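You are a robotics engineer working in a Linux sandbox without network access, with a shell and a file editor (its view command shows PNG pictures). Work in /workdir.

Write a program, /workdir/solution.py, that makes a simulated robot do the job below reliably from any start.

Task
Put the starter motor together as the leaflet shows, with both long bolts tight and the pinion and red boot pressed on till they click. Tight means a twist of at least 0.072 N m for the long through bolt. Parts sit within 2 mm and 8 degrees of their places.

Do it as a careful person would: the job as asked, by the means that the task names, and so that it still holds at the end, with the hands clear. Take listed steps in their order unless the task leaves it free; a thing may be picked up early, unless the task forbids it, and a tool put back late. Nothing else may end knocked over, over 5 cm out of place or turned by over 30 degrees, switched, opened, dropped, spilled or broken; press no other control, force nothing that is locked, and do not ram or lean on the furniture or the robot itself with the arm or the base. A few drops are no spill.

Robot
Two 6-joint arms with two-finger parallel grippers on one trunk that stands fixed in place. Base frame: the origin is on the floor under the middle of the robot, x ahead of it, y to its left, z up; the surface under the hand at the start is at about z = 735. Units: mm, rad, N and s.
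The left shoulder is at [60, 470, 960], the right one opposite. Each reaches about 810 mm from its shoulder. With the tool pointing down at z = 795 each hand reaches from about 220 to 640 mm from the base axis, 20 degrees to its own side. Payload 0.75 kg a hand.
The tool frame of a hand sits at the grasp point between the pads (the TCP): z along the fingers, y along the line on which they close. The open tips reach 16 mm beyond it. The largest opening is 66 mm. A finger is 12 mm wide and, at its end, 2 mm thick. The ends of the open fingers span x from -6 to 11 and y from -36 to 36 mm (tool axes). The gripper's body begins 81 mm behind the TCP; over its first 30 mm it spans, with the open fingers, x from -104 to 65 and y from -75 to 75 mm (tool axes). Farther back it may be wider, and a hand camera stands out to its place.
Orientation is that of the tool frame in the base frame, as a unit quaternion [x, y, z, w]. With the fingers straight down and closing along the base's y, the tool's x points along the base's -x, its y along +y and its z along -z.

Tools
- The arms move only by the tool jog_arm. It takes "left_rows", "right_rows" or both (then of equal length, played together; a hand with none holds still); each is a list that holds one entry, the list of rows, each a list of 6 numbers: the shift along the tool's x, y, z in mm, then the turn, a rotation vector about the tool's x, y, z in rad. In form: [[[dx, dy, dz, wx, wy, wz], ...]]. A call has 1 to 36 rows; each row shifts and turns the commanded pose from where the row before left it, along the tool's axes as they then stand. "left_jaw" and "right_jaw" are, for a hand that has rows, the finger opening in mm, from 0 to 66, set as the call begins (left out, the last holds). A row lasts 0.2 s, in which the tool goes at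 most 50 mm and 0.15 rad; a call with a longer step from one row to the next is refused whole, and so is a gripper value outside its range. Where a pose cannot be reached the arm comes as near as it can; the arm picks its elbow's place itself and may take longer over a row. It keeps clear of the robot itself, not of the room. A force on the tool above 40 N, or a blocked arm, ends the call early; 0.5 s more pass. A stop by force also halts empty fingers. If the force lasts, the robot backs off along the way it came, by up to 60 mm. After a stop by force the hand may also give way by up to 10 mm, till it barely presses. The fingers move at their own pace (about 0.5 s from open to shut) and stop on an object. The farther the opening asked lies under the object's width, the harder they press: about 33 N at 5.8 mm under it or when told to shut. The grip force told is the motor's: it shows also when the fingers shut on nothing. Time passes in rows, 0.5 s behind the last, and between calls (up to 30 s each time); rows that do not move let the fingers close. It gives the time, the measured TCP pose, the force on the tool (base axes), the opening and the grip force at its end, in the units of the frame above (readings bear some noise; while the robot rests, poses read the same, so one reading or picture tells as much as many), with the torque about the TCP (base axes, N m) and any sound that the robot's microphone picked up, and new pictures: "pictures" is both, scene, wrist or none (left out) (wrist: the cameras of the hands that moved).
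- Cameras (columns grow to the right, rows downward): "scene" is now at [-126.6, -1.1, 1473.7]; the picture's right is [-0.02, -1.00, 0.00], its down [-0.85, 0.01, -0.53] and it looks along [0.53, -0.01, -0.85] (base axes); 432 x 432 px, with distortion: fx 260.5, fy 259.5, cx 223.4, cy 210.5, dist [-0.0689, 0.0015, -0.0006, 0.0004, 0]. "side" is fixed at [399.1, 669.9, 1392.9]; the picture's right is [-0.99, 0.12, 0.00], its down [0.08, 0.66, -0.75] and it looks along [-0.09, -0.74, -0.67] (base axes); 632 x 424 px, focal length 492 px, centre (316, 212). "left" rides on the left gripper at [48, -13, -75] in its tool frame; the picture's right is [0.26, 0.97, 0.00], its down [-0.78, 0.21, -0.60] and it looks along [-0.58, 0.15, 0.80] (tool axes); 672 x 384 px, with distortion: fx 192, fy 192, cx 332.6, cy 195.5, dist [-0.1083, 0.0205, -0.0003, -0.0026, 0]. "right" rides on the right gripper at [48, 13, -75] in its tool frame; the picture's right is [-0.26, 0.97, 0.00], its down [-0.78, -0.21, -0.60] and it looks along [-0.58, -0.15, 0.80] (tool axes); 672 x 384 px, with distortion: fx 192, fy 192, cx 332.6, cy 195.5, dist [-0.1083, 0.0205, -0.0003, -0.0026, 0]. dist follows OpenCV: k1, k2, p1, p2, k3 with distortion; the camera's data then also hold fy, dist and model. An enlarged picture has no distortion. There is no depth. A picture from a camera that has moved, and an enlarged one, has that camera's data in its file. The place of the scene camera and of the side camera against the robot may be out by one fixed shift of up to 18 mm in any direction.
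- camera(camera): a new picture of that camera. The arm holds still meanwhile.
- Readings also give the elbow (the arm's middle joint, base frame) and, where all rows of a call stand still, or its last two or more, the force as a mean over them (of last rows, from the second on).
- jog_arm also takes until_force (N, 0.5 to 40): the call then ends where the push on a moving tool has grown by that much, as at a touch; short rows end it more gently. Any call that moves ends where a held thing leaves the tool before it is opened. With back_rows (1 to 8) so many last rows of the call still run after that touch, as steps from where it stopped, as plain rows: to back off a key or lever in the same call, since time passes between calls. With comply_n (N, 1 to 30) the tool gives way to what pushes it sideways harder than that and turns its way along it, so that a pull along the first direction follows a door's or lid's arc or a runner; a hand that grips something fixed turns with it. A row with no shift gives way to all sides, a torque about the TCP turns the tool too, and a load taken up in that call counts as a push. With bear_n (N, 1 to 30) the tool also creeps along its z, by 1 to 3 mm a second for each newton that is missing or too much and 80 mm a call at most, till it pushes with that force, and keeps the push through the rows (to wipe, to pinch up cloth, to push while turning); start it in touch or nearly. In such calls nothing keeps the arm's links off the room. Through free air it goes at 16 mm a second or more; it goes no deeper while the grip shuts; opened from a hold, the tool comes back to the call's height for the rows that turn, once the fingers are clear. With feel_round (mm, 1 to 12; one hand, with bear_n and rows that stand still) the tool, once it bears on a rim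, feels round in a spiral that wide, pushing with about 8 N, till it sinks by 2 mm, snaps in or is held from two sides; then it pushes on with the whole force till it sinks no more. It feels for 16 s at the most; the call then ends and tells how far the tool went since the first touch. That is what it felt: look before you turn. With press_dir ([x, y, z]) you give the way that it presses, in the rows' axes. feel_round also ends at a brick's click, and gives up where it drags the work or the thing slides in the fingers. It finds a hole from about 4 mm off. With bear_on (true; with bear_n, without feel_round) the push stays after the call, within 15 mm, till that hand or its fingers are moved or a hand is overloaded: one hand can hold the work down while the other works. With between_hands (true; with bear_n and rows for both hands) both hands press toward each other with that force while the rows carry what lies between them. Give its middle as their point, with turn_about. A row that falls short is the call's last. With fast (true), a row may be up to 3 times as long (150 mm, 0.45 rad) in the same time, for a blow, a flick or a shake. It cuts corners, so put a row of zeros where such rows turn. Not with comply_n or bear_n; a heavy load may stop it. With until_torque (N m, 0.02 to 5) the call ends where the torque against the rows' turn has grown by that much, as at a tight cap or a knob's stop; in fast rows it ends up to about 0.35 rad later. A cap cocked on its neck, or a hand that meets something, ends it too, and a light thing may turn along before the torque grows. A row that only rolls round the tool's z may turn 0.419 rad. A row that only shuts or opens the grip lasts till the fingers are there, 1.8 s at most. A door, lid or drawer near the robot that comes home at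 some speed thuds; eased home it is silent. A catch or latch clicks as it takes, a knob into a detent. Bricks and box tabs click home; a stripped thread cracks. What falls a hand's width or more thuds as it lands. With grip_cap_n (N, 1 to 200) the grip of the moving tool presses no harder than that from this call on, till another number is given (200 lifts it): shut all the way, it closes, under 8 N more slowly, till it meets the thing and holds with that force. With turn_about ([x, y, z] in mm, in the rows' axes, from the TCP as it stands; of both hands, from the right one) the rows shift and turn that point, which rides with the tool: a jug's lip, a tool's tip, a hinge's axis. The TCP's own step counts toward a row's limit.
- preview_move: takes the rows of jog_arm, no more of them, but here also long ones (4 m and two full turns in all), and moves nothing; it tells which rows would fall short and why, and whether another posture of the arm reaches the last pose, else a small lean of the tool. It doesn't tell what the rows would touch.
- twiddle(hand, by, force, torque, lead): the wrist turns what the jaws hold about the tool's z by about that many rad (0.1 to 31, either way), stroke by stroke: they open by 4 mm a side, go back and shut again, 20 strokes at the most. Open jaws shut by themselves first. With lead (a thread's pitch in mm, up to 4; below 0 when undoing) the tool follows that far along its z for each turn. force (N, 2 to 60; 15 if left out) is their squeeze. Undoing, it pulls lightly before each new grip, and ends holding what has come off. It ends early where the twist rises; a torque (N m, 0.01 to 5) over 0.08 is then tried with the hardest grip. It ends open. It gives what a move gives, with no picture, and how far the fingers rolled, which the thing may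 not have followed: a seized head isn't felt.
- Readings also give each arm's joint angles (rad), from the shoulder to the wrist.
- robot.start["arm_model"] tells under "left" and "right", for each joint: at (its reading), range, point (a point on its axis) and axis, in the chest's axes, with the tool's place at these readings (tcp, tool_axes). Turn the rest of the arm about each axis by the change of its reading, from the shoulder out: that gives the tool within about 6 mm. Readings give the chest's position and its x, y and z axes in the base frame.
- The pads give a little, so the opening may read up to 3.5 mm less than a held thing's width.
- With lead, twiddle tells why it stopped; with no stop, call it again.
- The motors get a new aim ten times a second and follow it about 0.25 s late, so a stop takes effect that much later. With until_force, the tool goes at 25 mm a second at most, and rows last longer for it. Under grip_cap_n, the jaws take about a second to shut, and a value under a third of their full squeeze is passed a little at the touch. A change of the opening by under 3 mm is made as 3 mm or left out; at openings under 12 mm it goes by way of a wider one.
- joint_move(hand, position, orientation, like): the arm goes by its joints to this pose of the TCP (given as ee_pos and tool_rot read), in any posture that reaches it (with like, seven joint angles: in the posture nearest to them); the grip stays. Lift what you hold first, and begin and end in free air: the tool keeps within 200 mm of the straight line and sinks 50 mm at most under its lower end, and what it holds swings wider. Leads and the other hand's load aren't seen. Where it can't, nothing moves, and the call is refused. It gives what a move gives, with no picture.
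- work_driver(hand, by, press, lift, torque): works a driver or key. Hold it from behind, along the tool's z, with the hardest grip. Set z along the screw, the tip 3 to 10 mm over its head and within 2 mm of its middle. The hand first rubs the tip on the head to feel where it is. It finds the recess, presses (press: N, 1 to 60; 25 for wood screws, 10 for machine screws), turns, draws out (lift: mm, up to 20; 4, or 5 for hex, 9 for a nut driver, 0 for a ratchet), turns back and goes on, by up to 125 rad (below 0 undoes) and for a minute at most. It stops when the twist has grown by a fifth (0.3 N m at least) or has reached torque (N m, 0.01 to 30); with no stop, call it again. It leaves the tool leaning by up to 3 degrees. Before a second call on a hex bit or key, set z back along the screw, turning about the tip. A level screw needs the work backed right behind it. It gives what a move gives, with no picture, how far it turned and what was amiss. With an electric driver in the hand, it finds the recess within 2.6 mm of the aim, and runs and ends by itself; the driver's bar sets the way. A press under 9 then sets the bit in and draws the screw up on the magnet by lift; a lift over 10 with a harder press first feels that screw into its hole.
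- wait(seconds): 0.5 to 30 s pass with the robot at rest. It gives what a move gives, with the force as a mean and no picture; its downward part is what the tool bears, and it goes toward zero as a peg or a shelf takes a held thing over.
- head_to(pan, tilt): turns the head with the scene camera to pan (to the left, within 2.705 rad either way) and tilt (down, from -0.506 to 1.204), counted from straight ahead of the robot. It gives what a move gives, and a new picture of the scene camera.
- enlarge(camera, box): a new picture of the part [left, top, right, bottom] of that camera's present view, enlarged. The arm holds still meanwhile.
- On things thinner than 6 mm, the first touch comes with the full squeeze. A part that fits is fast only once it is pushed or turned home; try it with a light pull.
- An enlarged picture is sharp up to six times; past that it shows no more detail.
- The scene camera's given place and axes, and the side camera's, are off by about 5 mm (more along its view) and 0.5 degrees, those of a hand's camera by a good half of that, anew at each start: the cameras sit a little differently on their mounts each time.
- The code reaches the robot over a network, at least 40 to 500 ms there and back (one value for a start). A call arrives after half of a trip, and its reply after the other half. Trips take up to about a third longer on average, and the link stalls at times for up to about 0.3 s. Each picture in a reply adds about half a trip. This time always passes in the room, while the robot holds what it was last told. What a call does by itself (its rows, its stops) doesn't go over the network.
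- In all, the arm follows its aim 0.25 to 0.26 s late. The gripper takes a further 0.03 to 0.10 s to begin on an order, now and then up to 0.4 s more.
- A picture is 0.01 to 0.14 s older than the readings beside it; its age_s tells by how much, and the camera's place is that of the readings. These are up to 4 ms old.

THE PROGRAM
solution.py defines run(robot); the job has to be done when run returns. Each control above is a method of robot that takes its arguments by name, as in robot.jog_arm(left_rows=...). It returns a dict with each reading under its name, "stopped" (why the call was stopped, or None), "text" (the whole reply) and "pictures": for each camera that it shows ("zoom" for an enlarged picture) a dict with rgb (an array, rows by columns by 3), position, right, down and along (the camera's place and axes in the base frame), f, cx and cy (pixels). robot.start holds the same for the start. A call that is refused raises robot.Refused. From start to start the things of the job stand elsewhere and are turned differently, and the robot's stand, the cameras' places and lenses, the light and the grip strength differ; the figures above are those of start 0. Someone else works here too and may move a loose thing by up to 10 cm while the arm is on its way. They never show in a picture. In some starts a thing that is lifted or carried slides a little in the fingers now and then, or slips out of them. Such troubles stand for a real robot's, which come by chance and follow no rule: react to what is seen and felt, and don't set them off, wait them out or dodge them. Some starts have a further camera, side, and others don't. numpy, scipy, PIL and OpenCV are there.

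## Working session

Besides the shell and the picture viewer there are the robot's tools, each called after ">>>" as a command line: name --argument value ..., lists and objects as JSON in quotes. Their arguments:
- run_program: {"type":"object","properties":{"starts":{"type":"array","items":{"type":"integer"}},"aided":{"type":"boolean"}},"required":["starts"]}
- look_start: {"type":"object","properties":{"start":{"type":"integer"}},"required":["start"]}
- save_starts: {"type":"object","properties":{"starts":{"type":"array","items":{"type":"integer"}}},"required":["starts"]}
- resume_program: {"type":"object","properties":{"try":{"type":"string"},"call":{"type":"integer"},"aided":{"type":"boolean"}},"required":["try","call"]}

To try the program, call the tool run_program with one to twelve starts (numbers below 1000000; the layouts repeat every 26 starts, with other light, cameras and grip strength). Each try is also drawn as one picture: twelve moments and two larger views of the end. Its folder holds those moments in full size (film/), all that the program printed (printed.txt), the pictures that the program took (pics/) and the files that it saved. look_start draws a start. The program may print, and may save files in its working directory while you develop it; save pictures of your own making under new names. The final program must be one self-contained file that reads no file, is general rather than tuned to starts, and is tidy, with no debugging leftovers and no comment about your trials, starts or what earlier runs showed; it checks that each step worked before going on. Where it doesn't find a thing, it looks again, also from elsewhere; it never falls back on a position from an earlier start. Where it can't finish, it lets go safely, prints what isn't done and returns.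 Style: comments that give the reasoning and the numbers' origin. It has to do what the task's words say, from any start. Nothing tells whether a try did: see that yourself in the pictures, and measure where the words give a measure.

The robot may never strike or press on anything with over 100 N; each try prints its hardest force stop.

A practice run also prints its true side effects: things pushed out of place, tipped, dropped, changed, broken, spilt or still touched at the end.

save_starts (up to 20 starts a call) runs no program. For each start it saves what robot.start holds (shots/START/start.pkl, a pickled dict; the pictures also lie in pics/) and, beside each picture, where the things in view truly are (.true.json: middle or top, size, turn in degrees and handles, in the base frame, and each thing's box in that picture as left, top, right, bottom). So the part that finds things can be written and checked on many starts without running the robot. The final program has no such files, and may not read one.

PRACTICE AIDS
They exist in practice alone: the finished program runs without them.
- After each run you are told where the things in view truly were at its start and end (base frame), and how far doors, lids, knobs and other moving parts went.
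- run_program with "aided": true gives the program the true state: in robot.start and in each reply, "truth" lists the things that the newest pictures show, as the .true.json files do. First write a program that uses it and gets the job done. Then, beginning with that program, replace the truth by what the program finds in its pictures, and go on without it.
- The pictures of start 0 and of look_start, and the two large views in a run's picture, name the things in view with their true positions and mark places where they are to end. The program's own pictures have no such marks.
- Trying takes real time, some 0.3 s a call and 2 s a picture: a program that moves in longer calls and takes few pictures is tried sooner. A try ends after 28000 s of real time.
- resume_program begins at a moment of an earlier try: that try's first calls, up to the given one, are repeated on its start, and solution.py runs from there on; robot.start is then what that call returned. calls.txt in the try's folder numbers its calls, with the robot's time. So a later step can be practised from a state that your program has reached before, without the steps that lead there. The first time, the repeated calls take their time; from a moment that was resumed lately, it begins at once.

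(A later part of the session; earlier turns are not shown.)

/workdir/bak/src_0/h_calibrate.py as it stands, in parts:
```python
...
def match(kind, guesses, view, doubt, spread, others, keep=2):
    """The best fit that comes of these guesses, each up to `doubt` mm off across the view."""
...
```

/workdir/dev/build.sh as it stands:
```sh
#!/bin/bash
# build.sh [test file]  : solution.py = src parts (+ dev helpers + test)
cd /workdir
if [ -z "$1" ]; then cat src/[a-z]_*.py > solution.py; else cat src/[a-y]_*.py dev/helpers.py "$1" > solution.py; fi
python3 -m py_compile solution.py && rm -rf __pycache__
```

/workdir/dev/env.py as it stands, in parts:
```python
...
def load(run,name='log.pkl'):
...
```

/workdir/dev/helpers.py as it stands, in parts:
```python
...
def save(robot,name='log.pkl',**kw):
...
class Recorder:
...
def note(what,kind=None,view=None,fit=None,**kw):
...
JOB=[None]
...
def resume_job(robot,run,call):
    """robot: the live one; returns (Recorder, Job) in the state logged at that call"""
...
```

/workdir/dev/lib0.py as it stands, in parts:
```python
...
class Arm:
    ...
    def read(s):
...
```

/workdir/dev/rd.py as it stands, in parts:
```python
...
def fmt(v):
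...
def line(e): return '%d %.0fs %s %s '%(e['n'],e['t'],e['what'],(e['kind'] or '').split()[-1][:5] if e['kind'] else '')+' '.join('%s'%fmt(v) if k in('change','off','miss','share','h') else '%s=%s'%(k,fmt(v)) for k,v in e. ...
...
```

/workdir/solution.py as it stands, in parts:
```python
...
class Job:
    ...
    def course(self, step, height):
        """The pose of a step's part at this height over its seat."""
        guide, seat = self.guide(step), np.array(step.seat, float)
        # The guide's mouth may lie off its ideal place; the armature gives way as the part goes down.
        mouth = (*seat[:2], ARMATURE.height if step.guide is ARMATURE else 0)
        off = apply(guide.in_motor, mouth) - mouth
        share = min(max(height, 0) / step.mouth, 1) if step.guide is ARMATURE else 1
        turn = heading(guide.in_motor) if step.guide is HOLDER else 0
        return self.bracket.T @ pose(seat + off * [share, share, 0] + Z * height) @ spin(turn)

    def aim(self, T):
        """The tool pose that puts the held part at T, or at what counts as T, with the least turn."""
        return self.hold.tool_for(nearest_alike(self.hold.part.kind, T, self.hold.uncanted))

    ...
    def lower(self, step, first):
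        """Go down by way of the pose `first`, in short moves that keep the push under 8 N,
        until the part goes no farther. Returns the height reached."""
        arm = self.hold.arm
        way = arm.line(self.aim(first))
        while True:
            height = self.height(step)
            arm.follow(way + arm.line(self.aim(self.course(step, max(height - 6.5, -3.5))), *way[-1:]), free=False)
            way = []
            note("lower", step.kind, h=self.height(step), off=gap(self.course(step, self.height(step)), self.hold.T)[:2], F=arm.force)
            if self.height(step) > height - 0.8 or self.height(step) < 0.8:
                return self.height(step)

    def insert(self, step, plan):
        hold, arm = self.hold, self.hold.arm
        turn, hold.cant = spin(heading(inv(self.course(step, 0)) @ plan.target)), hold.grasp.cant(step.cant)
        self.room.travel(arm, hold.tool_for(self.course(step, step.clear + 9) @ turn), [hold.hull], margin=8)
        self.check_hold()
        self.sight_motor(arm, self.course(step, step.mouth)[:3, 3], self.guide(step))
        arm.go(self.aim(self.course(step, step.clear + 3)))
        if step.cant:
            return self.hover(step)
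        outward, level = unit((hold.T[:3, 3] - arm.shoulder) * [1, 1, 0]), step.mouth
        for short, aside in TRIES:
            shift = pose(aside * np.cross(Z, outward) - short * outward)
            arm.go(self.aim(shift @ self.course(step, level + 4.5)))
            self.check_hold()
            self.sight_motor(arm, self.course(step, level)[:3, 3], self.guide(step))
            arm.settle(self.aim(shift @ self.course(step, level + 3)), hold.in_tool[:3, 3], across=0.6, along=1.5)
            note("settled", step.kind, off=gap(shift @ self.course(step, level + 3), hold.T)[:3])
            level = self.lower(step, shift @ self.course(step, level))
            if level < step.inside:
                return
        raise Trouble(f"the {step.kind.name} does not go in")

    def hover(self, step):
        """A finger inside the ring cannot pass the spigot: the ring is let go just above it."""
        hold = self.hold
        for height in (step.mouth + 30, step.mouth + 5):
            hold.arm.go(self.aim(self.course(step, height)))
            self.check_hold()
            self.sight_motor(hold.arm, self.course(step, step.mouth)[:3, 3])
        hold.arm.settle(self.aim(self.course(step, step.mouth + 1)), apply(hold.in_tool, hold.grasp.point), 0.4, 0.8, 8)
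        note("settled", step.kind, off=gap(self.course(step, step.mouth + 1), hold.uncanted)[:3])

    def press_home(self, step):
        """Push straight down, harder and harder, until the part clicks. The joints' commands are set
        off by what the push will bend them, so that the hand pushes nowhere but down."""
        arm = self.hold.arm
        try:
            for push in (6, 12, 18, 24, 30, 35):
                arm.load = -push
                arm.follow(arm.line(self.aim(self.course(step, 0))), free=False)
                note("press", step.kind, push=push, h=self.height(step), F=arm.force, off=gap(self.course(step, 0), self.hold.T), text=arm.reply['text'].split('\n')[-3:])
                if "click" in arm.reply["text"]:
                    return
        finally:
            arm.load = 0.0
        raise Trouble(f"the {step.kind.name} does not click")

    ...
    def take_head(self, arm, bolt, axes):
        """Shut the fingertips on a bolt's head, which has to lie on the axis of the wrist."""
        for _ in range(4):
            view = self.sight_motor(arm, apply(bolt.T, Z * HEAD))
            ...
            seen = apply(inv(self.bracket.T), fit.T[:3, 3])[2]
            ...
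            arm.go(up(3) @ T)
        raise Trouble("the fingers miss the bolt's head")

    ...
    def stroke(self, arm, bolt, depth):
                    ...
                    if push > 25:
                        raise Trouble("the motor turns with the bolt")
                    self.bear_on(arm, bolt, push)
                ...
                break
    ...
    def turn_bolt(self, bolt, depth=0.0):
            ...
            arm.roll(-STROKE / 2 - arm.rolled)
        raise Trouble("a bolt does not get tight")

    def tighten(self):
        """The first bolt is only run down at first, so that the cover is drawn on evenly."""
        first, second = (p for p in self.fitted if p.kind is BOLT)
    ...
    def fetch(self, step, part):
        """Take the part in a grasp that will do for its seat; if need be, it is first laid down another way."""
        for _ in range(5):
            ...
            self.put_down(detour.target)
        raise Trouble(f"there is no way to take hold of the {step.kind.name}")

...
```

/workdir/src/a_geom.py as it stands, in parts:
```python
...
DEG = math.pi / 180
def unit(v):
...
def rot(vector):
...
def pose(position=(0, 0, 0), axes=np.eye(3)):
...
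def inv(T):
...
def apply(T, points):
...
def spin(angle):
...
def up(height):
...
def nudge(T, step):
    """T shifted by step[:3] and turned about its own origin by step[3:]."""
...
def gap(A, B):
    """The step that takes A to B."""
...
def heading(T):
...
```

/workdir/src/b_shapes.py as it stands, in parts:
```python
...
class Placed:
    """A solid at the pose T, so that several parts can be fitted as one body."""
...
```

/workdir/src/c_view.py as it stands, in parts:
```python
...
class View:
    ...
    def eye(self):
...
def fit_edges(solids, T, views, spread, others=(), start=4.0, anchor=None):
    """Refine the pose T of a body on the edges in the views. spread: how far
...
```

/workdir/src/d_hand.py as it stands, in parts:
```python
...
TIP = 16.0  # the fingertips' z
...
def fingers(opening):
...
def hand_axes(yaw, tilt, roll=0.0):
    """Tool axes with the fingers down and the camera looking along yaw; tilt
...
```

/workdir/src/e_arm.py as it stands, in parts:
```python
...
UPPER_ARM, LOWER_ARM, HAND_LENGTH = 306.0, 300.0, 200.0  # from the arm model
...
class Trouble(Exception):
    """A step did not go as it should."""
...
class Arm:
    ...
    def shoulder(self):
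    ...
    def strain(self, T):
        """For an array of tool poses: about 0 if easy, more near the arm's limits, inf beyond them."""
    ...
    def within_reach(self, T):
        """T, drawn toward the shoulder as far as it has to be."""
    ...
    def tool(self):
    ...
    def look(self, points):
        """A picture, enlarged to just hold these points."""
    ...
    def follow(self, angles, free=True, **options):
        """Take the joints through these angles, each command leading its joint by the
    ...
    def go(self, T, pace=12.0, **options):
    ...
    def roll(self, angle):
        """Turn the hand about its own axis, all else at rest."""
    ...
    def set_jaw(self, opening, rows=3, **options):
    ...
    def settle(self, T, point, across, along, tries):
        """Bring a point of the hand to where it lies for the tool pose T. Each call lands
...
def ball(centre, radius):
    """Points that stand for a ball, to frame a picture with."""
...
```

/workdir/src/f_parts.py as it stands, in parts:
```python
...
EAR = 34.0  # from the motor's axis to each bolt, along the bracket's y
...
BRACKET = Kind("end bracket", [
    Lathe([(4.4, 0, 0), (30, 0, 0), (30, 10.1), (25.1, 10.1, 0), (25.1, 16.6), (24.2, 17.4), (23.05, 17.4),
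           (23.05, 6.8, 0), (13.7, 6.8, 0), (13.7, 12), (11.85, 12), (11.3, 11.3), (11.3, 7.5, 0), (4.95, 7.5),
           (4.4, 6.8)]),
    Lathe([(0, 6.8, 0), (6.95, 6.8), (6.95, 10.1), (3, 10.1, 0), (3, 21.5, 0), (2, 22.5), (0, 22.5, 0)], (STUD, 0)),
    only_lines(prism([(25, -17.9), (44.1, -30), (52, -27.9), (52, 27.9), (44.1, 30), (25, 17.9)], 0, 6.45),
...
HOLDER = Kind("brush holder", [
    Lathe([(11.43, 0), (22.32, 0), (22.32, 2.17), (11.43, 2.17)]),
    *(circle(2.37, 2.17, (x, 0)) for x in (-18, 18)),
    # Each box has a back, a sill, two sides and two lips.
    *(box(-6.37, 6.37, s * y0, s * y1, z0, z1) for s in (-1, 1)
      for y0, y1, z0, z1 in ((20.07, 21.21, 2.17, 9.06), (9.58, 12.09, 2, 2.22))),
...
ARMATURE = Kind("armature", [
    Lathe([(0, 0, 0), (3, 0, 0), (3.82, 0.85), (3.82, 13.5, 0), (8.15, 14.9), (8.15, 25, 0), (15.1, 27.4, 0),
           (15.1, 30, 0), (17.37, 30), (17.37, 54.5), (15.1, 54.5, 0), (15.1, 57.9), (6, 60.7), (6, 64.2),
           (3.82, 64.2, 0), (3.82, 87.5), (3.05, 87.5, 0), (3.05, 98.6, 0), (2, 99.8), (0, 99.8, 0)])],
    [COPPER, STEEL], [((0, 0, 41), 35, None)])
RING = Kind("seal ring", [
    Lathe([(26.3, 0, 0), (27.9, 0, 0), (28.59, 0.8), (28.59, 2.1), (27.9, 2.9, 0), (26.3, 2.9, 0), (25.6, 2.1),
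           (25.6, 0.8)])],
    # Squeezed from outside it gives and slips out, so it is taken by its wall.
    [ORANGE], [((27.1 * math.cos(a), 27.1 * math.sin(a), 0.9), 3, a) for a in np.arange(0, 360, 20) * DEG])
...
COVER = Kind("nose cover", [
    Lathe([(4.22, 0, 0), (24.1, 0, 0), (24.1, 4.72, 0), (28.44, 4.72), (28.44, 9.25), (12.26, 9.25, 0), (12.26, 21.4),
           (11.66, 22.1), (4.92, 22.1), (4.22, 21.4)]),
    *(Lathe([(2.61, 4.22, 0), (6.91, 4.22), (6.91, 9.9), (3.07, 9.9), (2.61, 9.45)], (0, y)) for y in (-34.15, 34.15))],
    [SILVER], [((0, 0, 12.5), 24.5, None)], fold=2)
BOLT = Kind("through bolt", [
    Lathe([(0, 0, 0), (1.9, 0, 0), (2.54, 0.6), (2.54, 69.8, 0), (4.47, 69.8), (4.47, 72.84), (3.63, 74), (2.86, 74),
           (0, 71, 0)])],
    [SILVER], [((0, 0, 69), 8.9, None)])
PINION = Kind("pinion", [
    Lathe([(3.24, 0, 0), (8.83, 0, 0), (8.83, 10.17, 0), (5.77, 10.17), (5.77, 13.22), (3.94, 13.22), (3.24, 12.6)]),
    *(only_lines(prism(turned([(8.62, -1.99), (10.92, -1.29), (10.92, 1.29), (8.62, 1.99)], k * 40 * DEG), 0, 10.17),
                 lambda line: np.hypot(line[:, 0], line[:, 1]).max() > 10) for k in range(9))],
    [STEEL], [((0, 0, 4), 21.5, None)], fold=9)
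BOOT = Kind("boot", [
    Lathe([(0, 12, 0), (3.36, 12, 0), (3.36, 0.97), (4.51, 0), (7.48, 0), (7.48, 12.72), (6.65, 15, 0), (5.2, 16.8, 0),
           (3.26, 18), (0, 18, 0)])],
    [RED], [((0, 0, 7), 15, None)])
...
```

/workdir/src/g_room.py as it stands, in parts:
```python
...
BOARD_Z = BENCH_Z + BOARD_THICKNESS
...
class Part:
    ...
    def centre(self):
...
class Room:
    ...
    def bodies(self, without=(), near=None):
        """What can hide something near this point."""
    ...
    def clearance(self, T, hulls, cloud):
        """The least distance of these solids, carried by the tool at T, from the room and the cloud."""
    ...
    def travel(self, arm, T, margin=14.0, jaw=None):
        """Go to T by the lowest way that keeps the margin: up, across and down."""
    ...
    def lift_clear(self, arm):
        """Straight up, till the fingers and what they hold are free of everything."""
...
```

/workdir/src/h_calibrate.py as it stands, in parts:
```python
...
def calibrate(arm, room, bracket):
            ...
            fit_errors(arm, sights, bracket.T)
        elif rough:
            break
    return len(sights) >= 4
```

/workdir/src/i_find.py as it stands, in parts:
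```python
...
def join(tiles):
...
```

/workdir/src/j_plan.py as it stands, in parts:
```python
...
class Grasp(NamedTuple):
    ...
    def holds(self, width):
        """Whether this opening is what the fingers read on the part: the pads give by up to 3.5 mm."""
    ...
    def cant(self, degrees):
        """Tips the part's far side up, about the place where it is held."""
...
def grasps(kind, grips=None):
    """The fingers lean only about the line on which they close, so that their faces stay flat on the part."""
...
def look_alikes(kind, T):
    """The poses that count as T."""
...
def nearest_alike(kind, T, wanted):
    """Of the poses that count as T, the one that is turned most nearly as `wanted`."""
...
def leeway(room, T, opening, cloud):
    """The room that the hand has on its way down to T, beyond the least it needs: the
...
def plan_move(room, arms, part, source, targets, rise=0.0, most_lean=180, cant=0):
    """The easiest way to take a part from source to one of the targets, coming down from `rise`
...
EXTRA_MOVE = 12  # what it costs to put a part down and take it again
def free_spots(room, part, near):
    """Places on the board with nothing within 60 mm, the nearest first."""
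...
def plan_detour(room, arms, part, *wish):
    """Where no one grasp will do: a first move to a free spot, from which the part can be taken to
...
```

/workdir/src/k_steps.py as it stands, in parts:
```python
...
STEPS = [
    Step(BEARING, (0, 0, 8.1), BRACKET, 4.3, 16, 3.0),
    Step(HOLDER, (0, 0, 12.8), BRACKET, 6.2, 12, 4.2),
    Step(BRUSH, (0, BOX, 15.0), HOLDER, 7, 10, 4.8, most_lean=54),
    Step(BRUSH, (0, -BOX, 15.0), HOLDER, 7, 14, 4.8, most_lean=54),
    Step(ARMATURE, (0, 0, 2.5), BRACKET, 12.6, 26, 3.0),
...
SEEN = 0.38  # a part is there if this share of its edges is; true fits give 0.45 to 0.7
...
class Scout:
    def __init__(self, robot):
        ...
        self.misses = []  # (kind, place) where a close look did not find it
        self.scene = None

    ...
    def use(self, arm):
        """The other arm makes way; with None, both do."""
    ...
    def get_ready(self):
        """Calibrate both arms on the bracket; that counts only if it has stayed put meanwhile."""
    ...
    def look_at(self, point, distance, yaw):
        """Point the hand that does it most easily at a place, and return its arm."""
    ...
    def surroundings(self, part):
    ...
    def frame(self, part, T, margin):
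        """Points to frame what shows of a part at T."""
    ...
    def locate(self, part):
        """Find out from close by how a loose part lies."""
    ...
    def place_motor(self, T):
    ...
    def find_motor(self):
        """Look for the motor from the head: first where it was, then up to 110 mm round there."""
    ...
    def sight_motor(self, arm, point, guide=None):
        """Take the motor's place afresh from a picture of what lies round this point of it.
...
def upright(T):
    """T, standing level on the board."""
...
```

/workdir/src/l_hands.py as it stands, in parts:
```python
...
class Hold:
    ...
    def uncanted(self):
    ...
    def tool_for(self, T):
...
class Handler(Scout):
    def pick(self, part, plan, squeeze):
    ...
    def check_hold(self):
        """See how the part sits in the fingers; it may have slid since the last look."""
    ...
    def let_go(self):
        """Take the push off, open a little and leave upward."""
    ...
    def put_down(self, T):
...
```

```bash
cd /workdir; python3 - <<'EOF'
p='/workdir/src/h_calibrate.py'; s=open(p).read()
s=s.replace("        elif rough:\n            break\n","")
open(p,'w').write(s)
EOF
cat > src/m_fit.py <<'EOF'


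# ---------------------------------------------------------------------------
# Putting a part into the motor
# ---------------------------------------------------------------------------

# A soft arm that presses down also slides away from its shoulder. So a part comes down a little short
# of its hole and slides in. For each try: by how much short, and how far to the side (mm).
TRIES = [(1.1, 0), (1.1, 0), (0.3, 0), (1.9, 0), (1.1, 0.6), (1.1, -0.6), (0, 0), (1.1, 0), (2.5, 0), (0.7, 0)]
AWKWARD = 24  # a plan that costs more than this is weighed against a detour
ROUND_THE_RING = (((0, 0, 0.8), 57.2, None),)


class Fitter(Handler):
    def guide(self, step):
        return next(p for p in self.fitted if p.kind is step.guide)

    def course(self, step, height):
        """The pose of a step's part at this height over its seat."""
        guide, seat = self.guide(step), np.array(step.seat, float)
        # The guide's mouth may lie off its ideal place; the armature gives way as the part goes down.
        mouth = (*seat[:2], ARMATURE.height if step.guide is ARMATURE else 0)
        off = apply(guide.in_motor, mouth) - mouth
        share = min(max(height, 0) / step.mouth, 1) if step.guide is ARMATURE else 1
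        turn = heading(guide.in_motor) if step.guide is HOLDER else 0
        return self.bracket.T @ pose(seat + off * [share, share, 0] + Z * height) @ spin(turn)

    def aim(self, T):
        """The tool pose that puts the held part at T, or at what counts as T, with the least turn."""
        return self.hold.tool_for(nearest_alike(self.hold.part.kind, T, self.hold.uncanted))

    def height(self, step):
        return apply(inv(self.bracket.T), self.hold.uncanted[:3, 3])[2] - step.seat[2]

    def fetch(self, step, part):
        """Take the part in a grasp that will do for its seat; if need be, it is first laid down another way."""
        for _ in range(5):
            self.locate(part)
            targets = look_alikes(step.kind, self.course(step, step.release))
            wish = targets, step.clear + 9, step.most_lean, step.cant
            plan = plan_move(self.room, self.arms, part, part.T, *wish)
            detour = (not plan or plan.cost > AWKWARD) and plan_detour(self.room, self.arms, part, *wish)
            if plan and not (detour and detour.cost + EXTRA_MOVE < plan.cost):
                note("plan", step.kind, cost=plan.cost, arm=plan.arm.side, lean=plan.grasp.lean)
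                return self.pick(part, plan, step.squeeze)
            if not detour:
                break
            note("detour", step.kind, cost=detour.cost, arm=detour.arm.side, lean=detour.grasp.lean)
            self.pick(part, detour, step.squeeze)
            self.put_down(detour.target)
        raise Trouble(f"there is no way to take hold of the {step.kind.name}")

    def look_again(self, step, height):
        """See both the held part and the place at this height that it has to pass."""
        self.check_hold()
        self.sight_motor(self.hold.arm, self.course(step, height)[:3, 3], self.guide(step))

    def insert(self, step):
        hold, arm = self.hold, self.hold.arm
        self.use(arm)
        hold.cant, above = hold.grasp.cant(step.cant), self.course(step, step.clear + 15)
        self.room.travel(arm, arm.within_reach(hold.tool_for(nearest_alike(step.kind, above, hold.target))), CARRY_MARGIN)
        self.look_again(step, step.mouth)
        T = self.aim(self.course(step, step.release))
        if not np.isfinite(arm.strain(T)) or leeway(self.room, T, arm.width, self.room.cloud()) < -2:
            raise Trouble(f"the {step.kind.name} sits badly in the fingers")
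        arm.go(self.aim(self.course(step, step.clear + 4)))
        if step.cant:
            return self.hover(step)
        outward, level = unit((hold.T[:3, 3] - arm.shoulder) * [1, 1, 0]), step.mouth
        for short, aside in TRIES:
            shift = pose(aside * np.cross(Z, outward) - short * outward)
            arm.go(self.aim(shift @ self.course(step, level + 4.5)))
            self.look_again(step, level)
            arm.settle(self.aim(shift @ self.course(step, level + 3)), hold.in_tool[:3, 3], across=0.5, along=1.3, tries=5)
            note("settled", step.kind, off=gap(shift @ self.course(step, level + 3), hold.T)[:3])
            level = self.lower(step, shift @ self.course(step, level))
            if level < step.inside:
                return
        raise Trouble(f"the {step.kind.name} does not go in")

    def lower(self, step, first):
        """Go down by way of the pose `first`, in short moves that keep the push under 8 N,
        until the part goes no farther. Returns the height reached."""
        arm = self.hold.arm
        way = arm.line(self.aim(first))
        while True:
            height = self.height(step)
            arm.follow(way + arm.line(self.aim(self.course(step, max(height - 6.5, -3))), *way[-1:]), free=False)
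            way = []
            note("lower", step.kind, h=self.height(step), off=gap(self.course(step, self.height(step)), self.hold.T)[:2], F=arm.force)
            if self.height(step) > height - 0.8 or self.height(step) < 1:
                return self.height(step)

    def hover(self, step):
        """A finger inside the ring cannot pass the spigot: the ring is let go just above it."""
        hold, arm = self.hold, self.hold.arm
        for height in (step.mouth + 30, step.mouth + 7):
            arm.go(self.aim(self.course(step, height)))
            self.look_again(step, step.mouth)
        spigot = apply(self.bracket.T, BRACKET.cloud)
        for height in np.arange(step.mouth + 0.5, step.mouth + 7, 0.5):
            T = self.aim(self.course(step, height))
            if self.room.clearance(T, fingers(arm.width), spigot) > 1.5:
                break
        arm.settle(T, apply(hold.in_tool, hold.grasp.point), across=0.4, along=0.7, tries=10)
        note("settled", step.kind, off=gap(self.course(step, height), hold.uncanted)[:3], h=height)

    def centre_ring(self, step, ring):
        """A ring that hangs on the spigot lies off centre: the fingers close round it to just its width."""
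        seat, cloud = self.course(step, 0), self.room.cloud([ring])
        off = unit((ring.centre - seat[:3, 3]) * [1, 1, 0])
        choices = [(arm.strain(seat @ g.T) + 25 * ((seat @ g.T)[:3, 1] @ np.cross(Z, off)) ** 2 + g.lean / 5, arm, g)
                   for g in grasps(RING, ROUND_THE_RING) if g.lean <= 36 for arm in self.arms]
        for cost, arm, grasp in sorted(choices, key=lambda choice: choice[0]):
            if np.isfinite(cost) and leeway(self.room, up(1) @ seat @ grasp.T, 65, cloud) >= 0:
                self.use(arm)
                self.room.travel(arm, up(100) @ seat @ grasp.T, jaw=65)
                for height in (20, 5):
                    self.sight_motor(arm, ring.centre)
                    arm.go(up(height) @ self.course(step, 0) @ grasp.T)
                arm.settle(self.course(step, 0) @ grasp.T, Z * TIP, across=0.6, along=0.5, tries=8)
                note("centre", RING, off=gap(self.course(step, 0) @ grasp.T, arm.tool), lean=grasp.lean, cost=cost)
                for opening in (grasp.width, 65):
                    arm.set_jaw(opening)
                return self.room.lift_clear(arm)
        raise Trouble("there is no way to get at the seal ring")

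    def press_home(self, step):
        """Push straight down, harder and harder, until the part clicks. The joints' commands are set
        off by what the push will bend them, so that the hand pushes nowhere but down."""
        arm = self.hold.arm
        try:
            for push in (6, 12, 18, 24, 30, 35):
                arm.load = -push
                arm.go(self.aim(self.course(step, -1)), free=False)
                note("press", step.kind, push=push, h=self.height(step), F=arm.force, off=gap(self.course(step, 0), self.hold.T), text=arm.reply['text'].split('\n')[-1:])
                if "click" in arm.reply["text"]:
                    return
        finally:
            arm.load = 0.0
        raise Trouble(f"the {step.kind.name} does not click")

    def inspect(self, step, part):
        """Whether a part has gone home; a second look, from elsewhere, has the last word.
        If it has not, it keeps the pose in which it is seen, or None."""
        kind, left = step.kind, part.T
        for yaw in (0, 60):
            part.T = nearest_alike(kind, self.course(step, 0), left)
            top = apply(part.T, Z * kind.height)
            near = [arm for arm in self.arms if not yaw and np.linalg.norm(arm.tool[:3, 3] - top) < 70]
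            arm = near[0] if near else self.look_at(top, 45, yaw)
            self.sight_motor(arm, part.centre)
            part.T = seated = nearest_alike(kind, self.course(step, 0), left)
            view, others = arm.look(self.frame(part, seated, 9)), self.surroundings(part)
            # If its guide holds it sideways, its place in the picture tells its height.
            home = fit_edges(kind.solids, seated, [view], [0.4, 0.4, 2, 0.015, 0.015, 0.05], others, 8)
            cocked = [nudge(seated, np.r_[1.6 * Z * math.sqrt(kind.radius) / 2.3, rot(Z * a * DEG) @ X * 0.14]) for a in range(0, 360, 60)]
            guesses = [left] + cocked + [up(h) @ seated for h in (0, step.inside, step.mouth)]
            free = match(kind.solids, guesses, view, 5, [2, 2, 2, 0.06, 0.06, 0.06], others, 4, 5.5)
            off, free_off = gap(seated, home.T), gap(seated, free.T)
            note("inspect", kind, view, home, off=off, free=free_off, free_share=free.share)
            elsewhere = np.abs(free_off[:3]).max() > 2 or np.linalg.norm(free_off[3:]) > 5 * DEG
            if home.share > SEEN - 0.03 and off[2] < 1.8 and not (elsewhere and free.share > home.share + 0.08):
                found = inv(self.bracket.T) @ home.T
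                part.T, part.in_motor = home.T, pose([*found[:2, 3], step.seat[2]]) @ spin(heading(found))
                return True
        part.T = free.T if free.share > SEEN else None
        return False
EOF
cat > src/n_job.py <<'EOF'


# ---------------------------------------------------------------------------
# Turning the bolts with the fingers
# ---------------------------------------------------------------------------

EAR_TOP = 75.0  # the height of the cover's ears, on which the bolts' heads come down
BOLT_SEAT = EAR_TOP - 69.8  # the height of a bolt's foot then
# Where the fingers take a head, against the tool: 1.4 mm over the ear, and off the wrist's
# axis by 1.2 mm, because the fingertips end 1.5 mm behind that axis.
NIP = pose((-1.2, 0, -TIP - 1.4))
HEAD_ROOM = 16  # the opening with which they pass round a head, clear of the cover's boss
LEAD = 0.8 / (2 * math.pi)  # of an M5 thread, mm per rad
STROKE = 5.6  # rad; the wrist rolls by 3.05 either way
TIGHT = 0.085  # N m: the 0.072 asked for, and twice the noise in a mean of ten readings


class Bolter(Fitter):
    def ear(self, bolt):
        return self.bracket.T @ pose((*bolt.in_motor[:2, 3], EAR_TOP))

    def sight_ear(self, bolt, views, level=None):
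        """Where a bolt's ear is, from the motor's top alone; with that, how far the bolt has gone down.
        One view tells the ear's height poorly, so it is then given as `level`."""
        top, ear = [p for p in self.fitted if p.kind in (COVER, BOLT)], self.ear(bolt)
        solids = [Placed(solid, inv(ear) @ p.T) for p in top for solid in p.kind.solids]
        ear[2, 3] = level or ear[2, 3]
        fit = fit_edges(solids, ear, views, [2, 2, 0.1 if level else 2, 0.01, 0.01, 0.02], self.room.bodies(top, ear[:3, 3]), 8)
        self.place_motor(fit.T @ inv(self.ear(bolt)) @ self.bracket.T)
        head = fit_edges(BOLT.solids, bolt.T, views, [0.1, 0.1, 1, 0.002, 0.002, 0.001], self.surroundings(bolt), 5.5)
        sunk = (bolt.T[2, 3] - head.T[2, 3]) * (head.share > SEEN)
        note("ear", BOLT, views[-1], head, z=bolt.in_motor[2, 3], sunk=sunk, top=fit.share, change=gap(ear, fit.T))
        bolt.in_motor[2, 3] -= sunk * (0.4 if level else 1)
        return fit.T[:3, 3]

    def reach_over(self, bolt):
        """Bring the arm that stands upright most easily over a bolt, and wind its wrist back.
        Returns the arm, the tool's axes, and the ear's height as seen from three sides."""
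        place = self.ear(bolt)[:3, 3]
        spots = [(arm, tilt, hand_axes(math.atan2(*(place - arm.shoulder)[1::-1]), tilt * DEG))
                 for arm in self.arms for tilt in range(0, 10, 2)]
        arm, _, axes = min(spots, key=lambda s: min(s[0].strain(pose(place, s[2]) @ NIP), 1e3) + 10 * s[1])
        self.use(arm)
        self.room.travel(arm, arm.within_reach(up(35) @ pose(place, axes) @ NIP), jaw=HEAD_ROOM)
        self.sight_motor(arm, place)
        arm.go(arm.within_reach(up(14) @ pose(self.ear(bolt)[:3, 3], axes) @ NIP))
        views = []
        for angle in (1.4, -0.7, -STROKE / 2):
            arm.roll(angle - arm.rolled)
            views.append(arm.look(ball(self.ear(bolt)[:3, 3], 36)))
        return arm, axes @ rot(Z * -STROKE / 2), self.sight_ear(bolt, views)[2]

    def take_head(self, arm, bolt, axes, level):
        for _ in range(4):
            view = self.sight_motor(arm, self.ear(bolt)[:3, 3])
            T = pose(self.sight_ear(bolt, [view], level), axes) @ NIP
            arm.settle(T, Z * TIP, across=0.8, along=0.5, tries=14)
            arm.set_jaw(0, rows=1, grip_cap_n=200)
            note("nip", BOLT, miss=apply(inv(T), apply(arm.tool, Z * TIP)) - Z * TIP, width=arm.width)
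            if 7 < arm.width < 9.5:
                return
            arm.set_jaw(HEAD_ROOM, rows=1)
            arm.go(up(3) @ T)
        raise Trouble("the fingers miss the bolt's head")

    def roll_bolt(self, arm, bolt, angle):
        angle = min(angle, STROKE / 2 - arm.rolled)
        arm.roll(angle)
        bolt.in_motor[2, 3] = max(bolt.in_motor[2, 3] - angle * LEAD, BOLT_SEAT)

    def snug(self, arm, bolt):
        """Turn the held bolt in short steps till it is tight, which is returned, or the wrist is wound up.
        The motor would turn along at 0.07 N m, so the hand bears down on it, and harder if it still does."""
        twists, yaw = [], np.inf
        try:
            while arm.rolled < STROKE / 2 - 0.1:
                if abs(heading(self.bracket.T) - yaw) > 4 * DEG:
                    if arm.load < -24:
                        raise Trouble("the motor turns with the bolt")
                    arm.load, yaw = min(arm.load - 5, -11), heading(self.bracket.T)
                    arm.go(up(-1) @ arm.tool, free=False)
                    twists += [] if not twists else [twists.pop() + 0j]
                biting = len(twists) < 3 or np.mean(twists[-3:]).real > 0.4 * TIGHT
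                self.roll_bolt(arm, bolt, 0.12 if biting else 0.25)
                twists.append(arm.twist)
                if len(twists) >= 10 and np.mean(twists[-10:]).real > TIGHT:
                    return True
                if biting and len(twists) % 2 == 0:
                    self.sight_motor(arm, self.ear(bolt)[:3, 3])
            return False
        finally:
            note("snug", BOLT, z=bolt.in_motor[2, 3], load=arm.load, twists=' '.join('%d%s'%(round(t.real*100),'!'*isinstance(t,complex)) for t in twists))
            arm.load = 0.0
            arm.follow([arm.q], free=False)

    def turn_bolt(self, bolt, till_tight):
        """Run a bolt down to 1 mm over its seat, and go on till it is tight if so asked."""
        arm, axes, level = self.reach_over(bolt)
        for _ in range(14):
            self.take_head(arm, bolt, axes, level)
            free = (bolt.in_motor[2, 3] - BOLT_SEAT - 0.9) / LEAD
            if free > 0.5:
                self.roll_bolt(arm, bolt, free)
            done = arm.rolled < STROKE / 2 - 0.1 and (not till_tight or self.snug(arm, bolt))
            arm.set_jaw(HEAD_ROOM, rows=1)
            if done:
                return self.room.lift_clear(arm)
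            arm.roll(-STROKE / 2 - arm.rolled)
        raise Trouble("a bolt does not get tight")


# ---------------------------------------------------------------------------
# The whole job
# ---------------------------------------------------------------------------

EASY_STRETCH = 570  # mm from shoulder to wrist; beyond it an upright hand comes to rest 2 mm off in height


class Job(Bolter):
    def stretch(self, T):
        """How far an arm has to stretch to turn the farther bolt of a motor at T."""
        wrists = apply(T, [(0, y, EAR_TOP + HAND_LENGTH - TIP) for y in (-EAR, EAR)])
        return max(min(np.linalg.norm(wrist - arm.shoulder) for arm in self.arms) for wrist in wrists)

    def set_bracket(self):
        """A bracket that stands too far off for that is set up to 40 mm nearer."""
        bracket = self.bracket
        if bracket.in_motor is not None and self.stretch(bracket.T) < EASY_STRETCH:
            return
        bracket.in_motor = None
        self.locate(bracket)
        if self.home is None:
            self.home, cloud = upright(bracket.T), self.room.cloud([bracket])[:, :2]
            spots = [pose(rot(Z * a * DEG) @ X * d) @ self.home for a in range(120, 241, 15) for d in (10, 20, 30, 40)]
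            # Hands work within some 85 mm of the motor's axis.
            spot = min(spots, key=lambda T: self.stretch(T) + max(85 - np.linalg.norm(cloud - T[:2, 3], axis=1).min(), 0))
            plan = plan_move(self.room, self.arms, bracket, bracket.T, [spot])
            if plan:
                note("plan", BRACKET, cost=plan.cost, arm=plan.arm.side, lean=plan.grasp.lean)
                self.pick(bracket, plan, 200)
                self.put_down(spot)
                self.locate(bracket)
        bracket.T, bracket.in_motor = upright(bracket.T), np.eye(4)

    def on_motor(self, T):
        return T is not None and np.linalg.norm((T - self.bracket.T)[:2, 3]) < 52

    def fit_part(self, step, part):
        for _ in range(4):
            if not self.hold and self.on_motor(part.T):
                if self.inspect(step, part):
                    return
                if part.kind is RING and part.T is not None:
                    self.centre_ring(step, part)
                    continue
            if not self.hold:
                self.fetch(step, part)
            self.insert(step)
            if step.kind in (PINION, BOOT):
                self.press_home(step)
            self.let_go()
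        raise Trouble(f"the {step.kind.name} does not sit in its place")

    def recover(self, trouble, put_back):
        """After a mishap: take the hands up out of the parts, and see what is still held."""
        hold = self.hold
        if hold:
            hold.arm.set_jaw(0)
            if not hold.grasp.holds(hold.arm.width):
                hold.part.T = hold.T if hold.part is not self.bracket and self.on_motor(hold.T) else None
                hold.arm.hold = None
        for arm in self.arms:
            if arm.tool[2, 3] < BOARD_Z + 150:
                if not arm.hold:
                    arm.set_jaw(min(arm.width + 8, 66), grip_cap_n=200)
                self.room.lift_clear(arm)
        if isinstance(trouble, Lost):
            self.find_motor()
        if self.hold and (put_back or hold.part is self.bracket):
            T = hold.source
            if hold.part is not self.bracket and self.on_motor(T):
                T = pose(free_spots(self.room, hold.part, T[:3, 3])[0]) @ spin(heading(T))
            try:
                self.put_down(T)
            except Trouble:
                self.let_go()

    def persist(self, action, *arguments):
        """Do it, and after a mishap do it again; at every second one, what is held is put back and taken anew."""
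        for attempt in range(6):
            try:
                return action(*arguments)
            except Trouble as trouble:
                print(f"Setback: {trouble}.")
                note("trouble", None, why=str(trouble))
                if attempt == 5:
                    raise
                self.recover(trouble, attempt % 2)

    def tighten(self):
        """The first bolt is only run down at first, so that the cover is drawn on evenly."""
        first, second = (p for p in self.fitted if p.kind is BOLT)
        # The bolts have lined the cover up.
        for part in (self.guide(STEPS[9]), first, second):
            x, y, z = part.in_motor[:3, 3]
            part.in_motor = pose((0, round(y / EAR) * EAR, z))
        for bolt, till_tight in ((first, False), (second, True), (first, True)):
            self.persist(self.turn_bolt, bolt, till_tight)

    def carry_out(self, step):
        if step.kind is PINION:
            self.tighten()
        loose = [p for p in self.room.parts if p.kind is step.kind and p.in_motor is None]
        self.persist(self.fit_part, step, min(loose, key=lambda p: np.inf if p.T is None else -p.centre[1]))
EOF
sed -i 's/        self.scene = None$/        self.scene = self.home = None/' src/k_steps.py
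python3 - <<'EOF'
p='/workdir/src/m_fit.py'; s=open(p).read()
s=s.replace("np.r_[1.6 * Z * math.sqrt(kind.radius) / 2.3, rot(Z * a * DEG) @ X * 0.14]","0.14 * np.r_[Z * kind.radius, rot(Z * a * DEG) @ X]")
open(p,'w').write(s)
EOF
cat > dev/t7.py <<'EOF'
def run(robot):
    robot=Recorder(robot); job=JOB[0]=Job(robot)
    try:
        job.get_ready(); job.persist(job.set_bracket)
        for step in STEPS:
            note('begin',step.kind); job.carry_out(step); save(robot)
        note('end'); job.use(None)
    except Trouble as e: print('GAVE UP',e)
    except Exception as e: print(traceback.format_exc()[-500:])
    save(robot); print('cpu %.0f'%time.process_time())
EOF
cat > dev/x1.py <<'EOF'
def run(robot):
    robot,job=resume_job(robot,'032_start2',444)
    arm=min(job.arms,key=lambda a:a.tool[2,3]); arm.go(up(30)@arm.tool)
    A,B=[p for p in job.fitted if p.kind is BOLT]
    for b,y in ((A,EAR),(B,-EAR)): b.in_motor=pose([0,y,10]); b.T=job.bracket.T@b.in_motor
    try:
        for step in STEPS[11:]:
            note('begin',step.kind); job.carry_out(step); save(robot)
    except Exception: print(traceback.format_exc()[-400:])
    save(robot); print('cpu %.0f'%time.process_time())
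EOF
cat > dev/bo.py <<'EOF'
"""bo.py RUN START: the bolts"""
exec(open('/workdir/dev/rd.py').read().split("if __name__")[0])
d=pickle.load(open('/workdir/runs/%03d_start%s/log.pkl'%(int(sys.argv[1]),sys.argv[2]),'rb')); o=''; m=''; on=False
for e in d['log']:
    if e['tag']!='note': continue
    w=e['what']; on=on or w=='ear'
    if w=='motor': m='(%.0f %.0f %.0f)'%(*e['T'][:2,3],heading(e['T'])/DEG)
    elif w=='ear': o+=' %s z%.1f%+.1f %s'%(m,e['z'],-e['sunk'],fmt(e['change'][:3]))
    elif w=='nip': print(e['n'],o,'nip%s w%.1f'%(fmt(e['miss']),e['width'])); o=''
    elif on and w in('snug','trouble','press','inspect','plan','detour'): print(line(e),m)
EOF
dev/build.sh dev/x1.py
```

```text
(no output)
```

>>> resume_program --try "032_start2" --call 444

```text
start 2: the program ran to its end; ended at 1560 s after 460 calls; force stops 3, the hardest at 42 N; side effects: st boot is still touched; picture: runs/042_start2/film.png
truly, at the start (base frame, mm): starter end bracket middle [412.0, 20.0, 756.0], turned -90.0 degrees; ball bearing middle [355.0, 120.0, 756.0], turned -90.0 degrees; brown brush holder middle [355.0, 195.0, 758.0], turned -90.0 degrees; carbon brush middle [554.0, -65.0, 741.0], turned 45.0 degrees; carbon brush middle [314.0, 347.0, 741.0], turned -153.0 degrees; starter armature middle [477.0, 304.0, 795.0], turned 65.0 degrees; red seal ring middle [355.0, 275.0, 754.0], turned -90.0 degrees; black magnet housing middle [437.0, 206.0, 773.0], turned 78.0 degrees; brass shim middle [355.0, -75.0, 754.0], turned -90.0 degrees; starter nose cover middle [365.0, -150.0, 756.0], turned -90.0 degrees; long through bolt middle [485.0, -185.0, 782.0], turned -90.0 degrees; long through bolt middle [485.0, -235.0, 782.0], turned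 -90.0 degrees; steel pinion middle [458.0, -67.0, 751.0], turned -17.0 degrees; red terminal boot middle [442.0, -120.0, 752.0], turned -167.0 degrees; green cross screwdriver middle [280.0, -130.0, 760.0], turned -90.0 degrees; starter parts board middle [385.0, 20.0, 765.0], turned -90.0 degrees
truly, at the end (base frame, mm): starter end bracket middle [406.0, 28.0, 756.0], turned -131.0 degrees; starter armature middle [404.0, 29.0, 798.0], turned 2.0 degrees; red seal ring middle [404.0, 29.0, 757.0], turned -162.0 degrees; black magnet housing middle [404.0, 29.0, 787.0], turned 32.0 degrees; starter nose cover middle [404.0, 29.0, 822.0], turned -131.0 degrees; long through bolt middle [426.0, 55.0, 788.0], turned -75.0 degrees; long through bolt middle [382.0, 4.0, 788.0], turned 178.0 degrees; steel pinion middle [404.0, 29.0, 843.0], turned 101.0 degrees; red terminal boot middle [438.0, -122.0, 753.0], turned -166.0 degrees; starter parts board middle [385.0, 20.0, 765.0], turned -90.0 degrees; green cross screwdriver middle [280.0, -130.0, 760.0], turned -90.0 degrees; orange work shirt middle [589.0, 545.0, 781.0], its own corners (two of the hem, then the upper outer ends) [[549.0, 585.0, 737.0], [483.0, 510.0, 737.0], [605.0, 485.0, 736.0], [513.0, 651.0, 736.0]], the middle of its top edge [590.0, 547.0, 737.0], 12% lying open; starter leaflet middle [690.0, 75.0, 868.0], turned -95.0 degrees; yellow patch lead middle [514.0, -465.0, 737.0]
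Setback: the right arm stopped: stopped in row 3 (right hand): the force on the tool passed its limit at 42 N (the readings are from after the stop); the commanded pose is now the measured one.
Setback: the right arm stopped: stopped in row 3 (right hand): the force on the tool passed its limit at 41 N (the readings are from after the stop); the commanded pose is now the measured one.
Setback: the right arm stopped: stopped in row 3 (right hand): the force on the tool passed its limit at 41 N (the readings are from after the stop); the commanded pose is now the measured one.
Setback: the right arm stopped: stopped in row 2 (right hand): the held thing left the tool; the commanded pose is now the measured one.
Setback: the fingers shut to 9.1 mm on the boot.
Setback: the fingers shut to 9.1 mm on the boot.
Setback: the fingers shut to 9.1 mm on the boot.
Setback: the fingers shut to 9.1 mm on the boot.
Setback: the fingers shut to 9.1 mm on the boot.
Setback: the fingers shut to 9.1 mm on the boot.
e "solution.py", line 2191, in fit_part
    self.fetch(step, part)
    ~~~~~~~~~~^^^^^^^^^^^^
  File "solution.py", line 1914, in fetch
    self.pick(part, detour, step.squeeze)
    ~~~~~~~~~^^^^^^^^^^^^^^^^^^^^^^^^^^^^
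  File "solution.py", line 1820, in pick
    raise Trouble(f"the fingers shut to {arm.width:.1f} mm on the {kind.name}")
<run_path>.Trouble: the fingers shut to 9.1 mm on the boot

cpu 198
```

```bash
cd /workdir; python3 dev/bo.py 42 2 | cut -c1-200
```

```text
460  (405 20 2) z10.0+0.0 [-0.2 0.0 0.1] (405 20 1) z10.0+0.6 [0.0 0.1 0.0] nip[0.7 0.2 -0.4] w7.7
477  (406 22 -1) z9.5+0.3 [-0.1 0.1 0.2] nip[-0.1 0.1 -0.4] w8.0
483  (407 24 -3) z9.0-0.2 [-0.1 0.1 0.0] nip[0.1 -0.3 -0.5] w7.7
491  (408 27 -5) z8.2+0.0 [0.2 0.1 0.1] nip[-0.1 0.4 -1.6] w7.7
497  (410 29 -8) z7.5-0.2 [0.0 0.0 0.1] nip[0.1 0.3 0.4] w7.7
507  (411 32 -10) z6.7-0.3 [0.1 0.0 -0.1] nip[-0.3 0.2 0.5] w7.7
522  (412 35 -11) z10.0+0.1 [0.3 0.1 -0.3] (412 35 -11) z10.1-0.1 [0.4 -0.1 0.1] nip[0.7 -0.2 0.2] w7.7
528  (412 35 -11) z9.3+0.1 [-0.1 0.2 0.0] nip[0.2 0.1 -0.8] w7.7
535  (412 35 -11) z8.7+0.1 [-0.1 0.3 -0.0] nip[-0.6 0.4 -0.5] w7.7
542  (414 36 -12) z8.0+0.1 [0.5 -0.2 -0.0] nip[0.2 0.3 -0.1] w7.7
549  (415 37 -13) z7.3+0.3 [-0.1 -0.0 -0.0] nip[0.3 -0.5 0.1] w7.7
557  (416 37 -13) z6.7+0.3 [-0.1 -0.0 0.0] nip[-0.8 -0.1 -1.2] w7.7
566  (423 35 -25) z6.2-0.5 [-0.5 0.4 0.1] nip[-1.4 0.8 0.3] w7.7
608 997s snug bolt z=5.26 load=-16 twists=3 0 3 0 2 -2 4 2 4 3! 3 4 2 7 2 5 3 2 6 9 3 5 6 3 11 4 5 4 1 1 6 6 (421 38 -33)
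615  (421 38 -32) z5.3+0.1 [-0.1 0.3 -0.2] nip[-0.5 0.8 -0.4] w7.3
630 1029s snug bolt z=5.20 load=-11 twists=9 6 7 11 12 12 11 10 8 8 (421 38 -36)
645  (420 39 -37) z6.1-0.7 [0.2 0.3 0.2] (420 39 -37) z5.4+1.2 [0.1 0.0 -0.1] nip[0.0 0.9 0.6] w8.0
671 1079s snug bolt z=5.20 load=-11 twists=0 -3 -2 1 2 -4 1 0 -1 0 0 4 -2 2 0 4 0 -1 -1 3 -1 3 4 6 (421 39 -37)
676  (421 40 -35) z5.2-0.1 [-0.0 0.1 0.1] nip[0.8 1.3 0.5] w7.3
696 1109s snug bolt z=5.20 load=-11 twists=2 5 2 3 8 10 9 12 9 10 4 7 10 6 (418 42 -38)
702 1123s plan pinio cost=5.04 arm=right lean=30 (418 42 -38)
725 1163s press pinio push=6 -0.06 F=[4.8 5.7 4.8] [-0.3 -1.6 -0.1|0.2 0.3 92.7] text=['head pan, tilt: [0.0, 0.899]'] (416 43 -40)
726 1165s press pinio push=12 -0.28 F=[5.0 6.7 11.2] [-0.7 -2.1 -0.3|0.3 0.5 92.6] text=['head pan, tilt: [0.0, 0.899]'] (416 43 -40)
727 1166s press pinio push=18 -0.69 F=[7.6 8.7 15.5] [-1.5 -3.6 -0.7|0.3 0.9 92.2] text=['head pan, tilt: [0.0, 0.899]'] (416 43 -40)
728 1168s press pinio push=24 -2.48 F=[7.4 8.1 19.5] [-4.4 -7.1 -2.5|0.7 2.1 91.5] text=['head pan, tilt: [0.0, 0.899]'] (416 43 -40)
729 1169s press pinio push=30 -7.07 F=[8.7 9.9 26.1] [-7.9 -10.6 -7.1|0.8 3.7 90.8] text=['head pan, tilt: [0.0, 0.899]'] (416 43 -40)
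730 1170s trouble  why=the right arm stopped: stopped in row 3 (right hand): the force on the tool passed its limit at 42 N (the readings are from after the stop); the commanded pose is now the measur
759 1213s press pinio push=6 0.35 F=[4.5 5.9 7.8] [0.3 -0.5 0.3|0.1 -0.4 95.4] text=['stops so far: 1, the hardest at 42 N'] (408 35 -41)
760 1214s press pinio push=12 0.19 F=[5.1 4.2 9.8] [-0.9 -1.9 0.2|0.2 0.1 95.4] text=['stops so far: 1, the hardest at 42 N'] (408 35 -41)
761 1216s press pinio push=18 0.34 F=[6.6 9.0 15.1] [-2.0 -3.2 0.3|0.1 0.6 95.3] text=['stops so far: 1, the hardest at 42 N'] (408 35 -41)
762 1217s press pinio push=24 0.08 F=[7.3 10.2 20.5] [-3.3 -5.2 0.1|0.0 1.3 95.3] text=['stops so far: 1, the hardest at 42 N'] (408 35 -41)
763 1219s press pinio push=30 -0.26 F=[9.7 13.5 26.9] [-4.5 -6.9 -0.3|0.2 1.7 94.9] text=['stops so far: 1, the hardest at 42 N'] (408 35 -41)
764 1220s trouble  why=the right arm stopped: stopped in row 3 (right hand): the force on the tool passed its limit at 41 N (the readings are from after the stop); the commanded pose is now the measur
779 1248s plan pinio cost=4.11 arm=right lean=30 (408 35 -41)
800 1284s press pinio push=6 0.13 F=[3.1 3.0 6.2] [0.1 -0.8 0.1|0.2 -0.0 89.4] text=['stops so far: 2, the hardest at 42 N'] (403 30 -40)
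801 1285s press pinio push=12 -0.22 F=[3.0 3.3 7.8] [-0.8 -3.0 -0.2|0.5 0.7 88.9] text=['stops so far: 2, the hardest at 42 N'] (403 30 -40)
802 1287s press pinio push=18 -0.16 F=[8.3 10.3 14.3] [-1.6 -3.6 -0.2|0.8 1.0 88.2] text=['stops so far: 2, the hardest at 42 N'] (403 30 -40)
803 1288s press pinio push=24 -2.19 F=[8.5 10.5 19.8] [-3.4 -5.9 -2.2|1.0 1.8 87.3] text=['stops so far: 2, the hardest at 42 N'] (403 30 -40)
804 1290s press pinio push=30 -7.16 F=[8.7 11.8 25.4] [-6.2 -9.4 -7.2|1.3 3.2 86.1] text=['stops so far: 2, the hardest at 42 N'] (403 30 -40)
805 1291s trouble  why=the right arm stopped: stopped in row 3 (right hand): the force on the tool passed its limit at 41 N (the readings are from after the stop); the commanded pose is now the measur
821 1312s press pinio push=6 0.44 F=[1.1 1.4 5.4] [0.3 -1.0 0.4|0.1 -0.1 91.7] text=['stops so far: 3, the hardest at 42 N'] (398 23 -40)
822 1314s press pinio push=12 0.30 F=[4.6 4.3 11.3] [0.1 -1.3 0.3|0.1 0.2 91.7] text=['stops so far: 3, the hardest at 42 N'] (398 23 -40)
823 1315s press pinio push=18 0.15 F=[6.6 6.0 15.0] [-1.1 -2.6 0.1|0.2 0.7 91.3] text=['stops so far: 3, the hardest at 42 N'] (398 23 -40)
824 1316s press pinio push=24 -0.12 F=[7.3 8.4 23.6] [-2.0 -3.9 -0.1|0.1 1.1 91.0] text=['stops so far: 3, the hardest at 42 N'] (398 23 -40)
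825 1318s press pinio push=30 -1.74 F=[8.7 10.5 29.7] [-4.3 -6.7 -1.8|0.2 2.1 90.6] text=['stops so far: 3, the hardest at 42 N'] (398 23 -40)
826 1319s trouble  why=the right arm stopped: stopped in row 2 (right hand): the held thing left the tool; the commanded pose is now the measured one (398 23 -40)
832 1325s inspect pinio [0.5 0.3 0.7|-0.1 0.3 0.9] free=[0.5 0.4 0.6|-0.0 0.2 0.9] free_share=0.58 0.58 (397 24 -41)
834 1331s detour boot cost=16.70 arm=right lean=90 (397 24 -41)
841 1359s trouble  why=the fingers shut to 9.1 mm on the boot (397 24 -41)
845 1368s detour boot cost=16.50 arm=right lean=90 (397 24 -41)
852 1396s trouble  why=the fingers shut to 9.1 mm on the boot (397 24 -41)
856 1406s detour boot cost=16.46 arm=right lean=90 (397 24 -41)
867 1440s trouble  why=the fingers shut to 9.1 mm on the boot (397 24 -41)
871 1450s detour boot cost=16.46 arm=right lean=90 (397 24 -41)
879 1480s trouble  why=the fingers shut to 9.1 mm on the boot (397 24 -41)
883 1489s detour boot cost=16.23 arm=right lean=90 (397 24 -41)
891 1519s trouble  why=the fingers shut to 9.1 mm on the boot (397 24 -41)
895 1529s detour boot cost=16.22 arm=right lean=90 (397 24 -41)
904 1560s trouble  why=the fingers shut to 9.1 mm on the boot (397 24 -41)
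```

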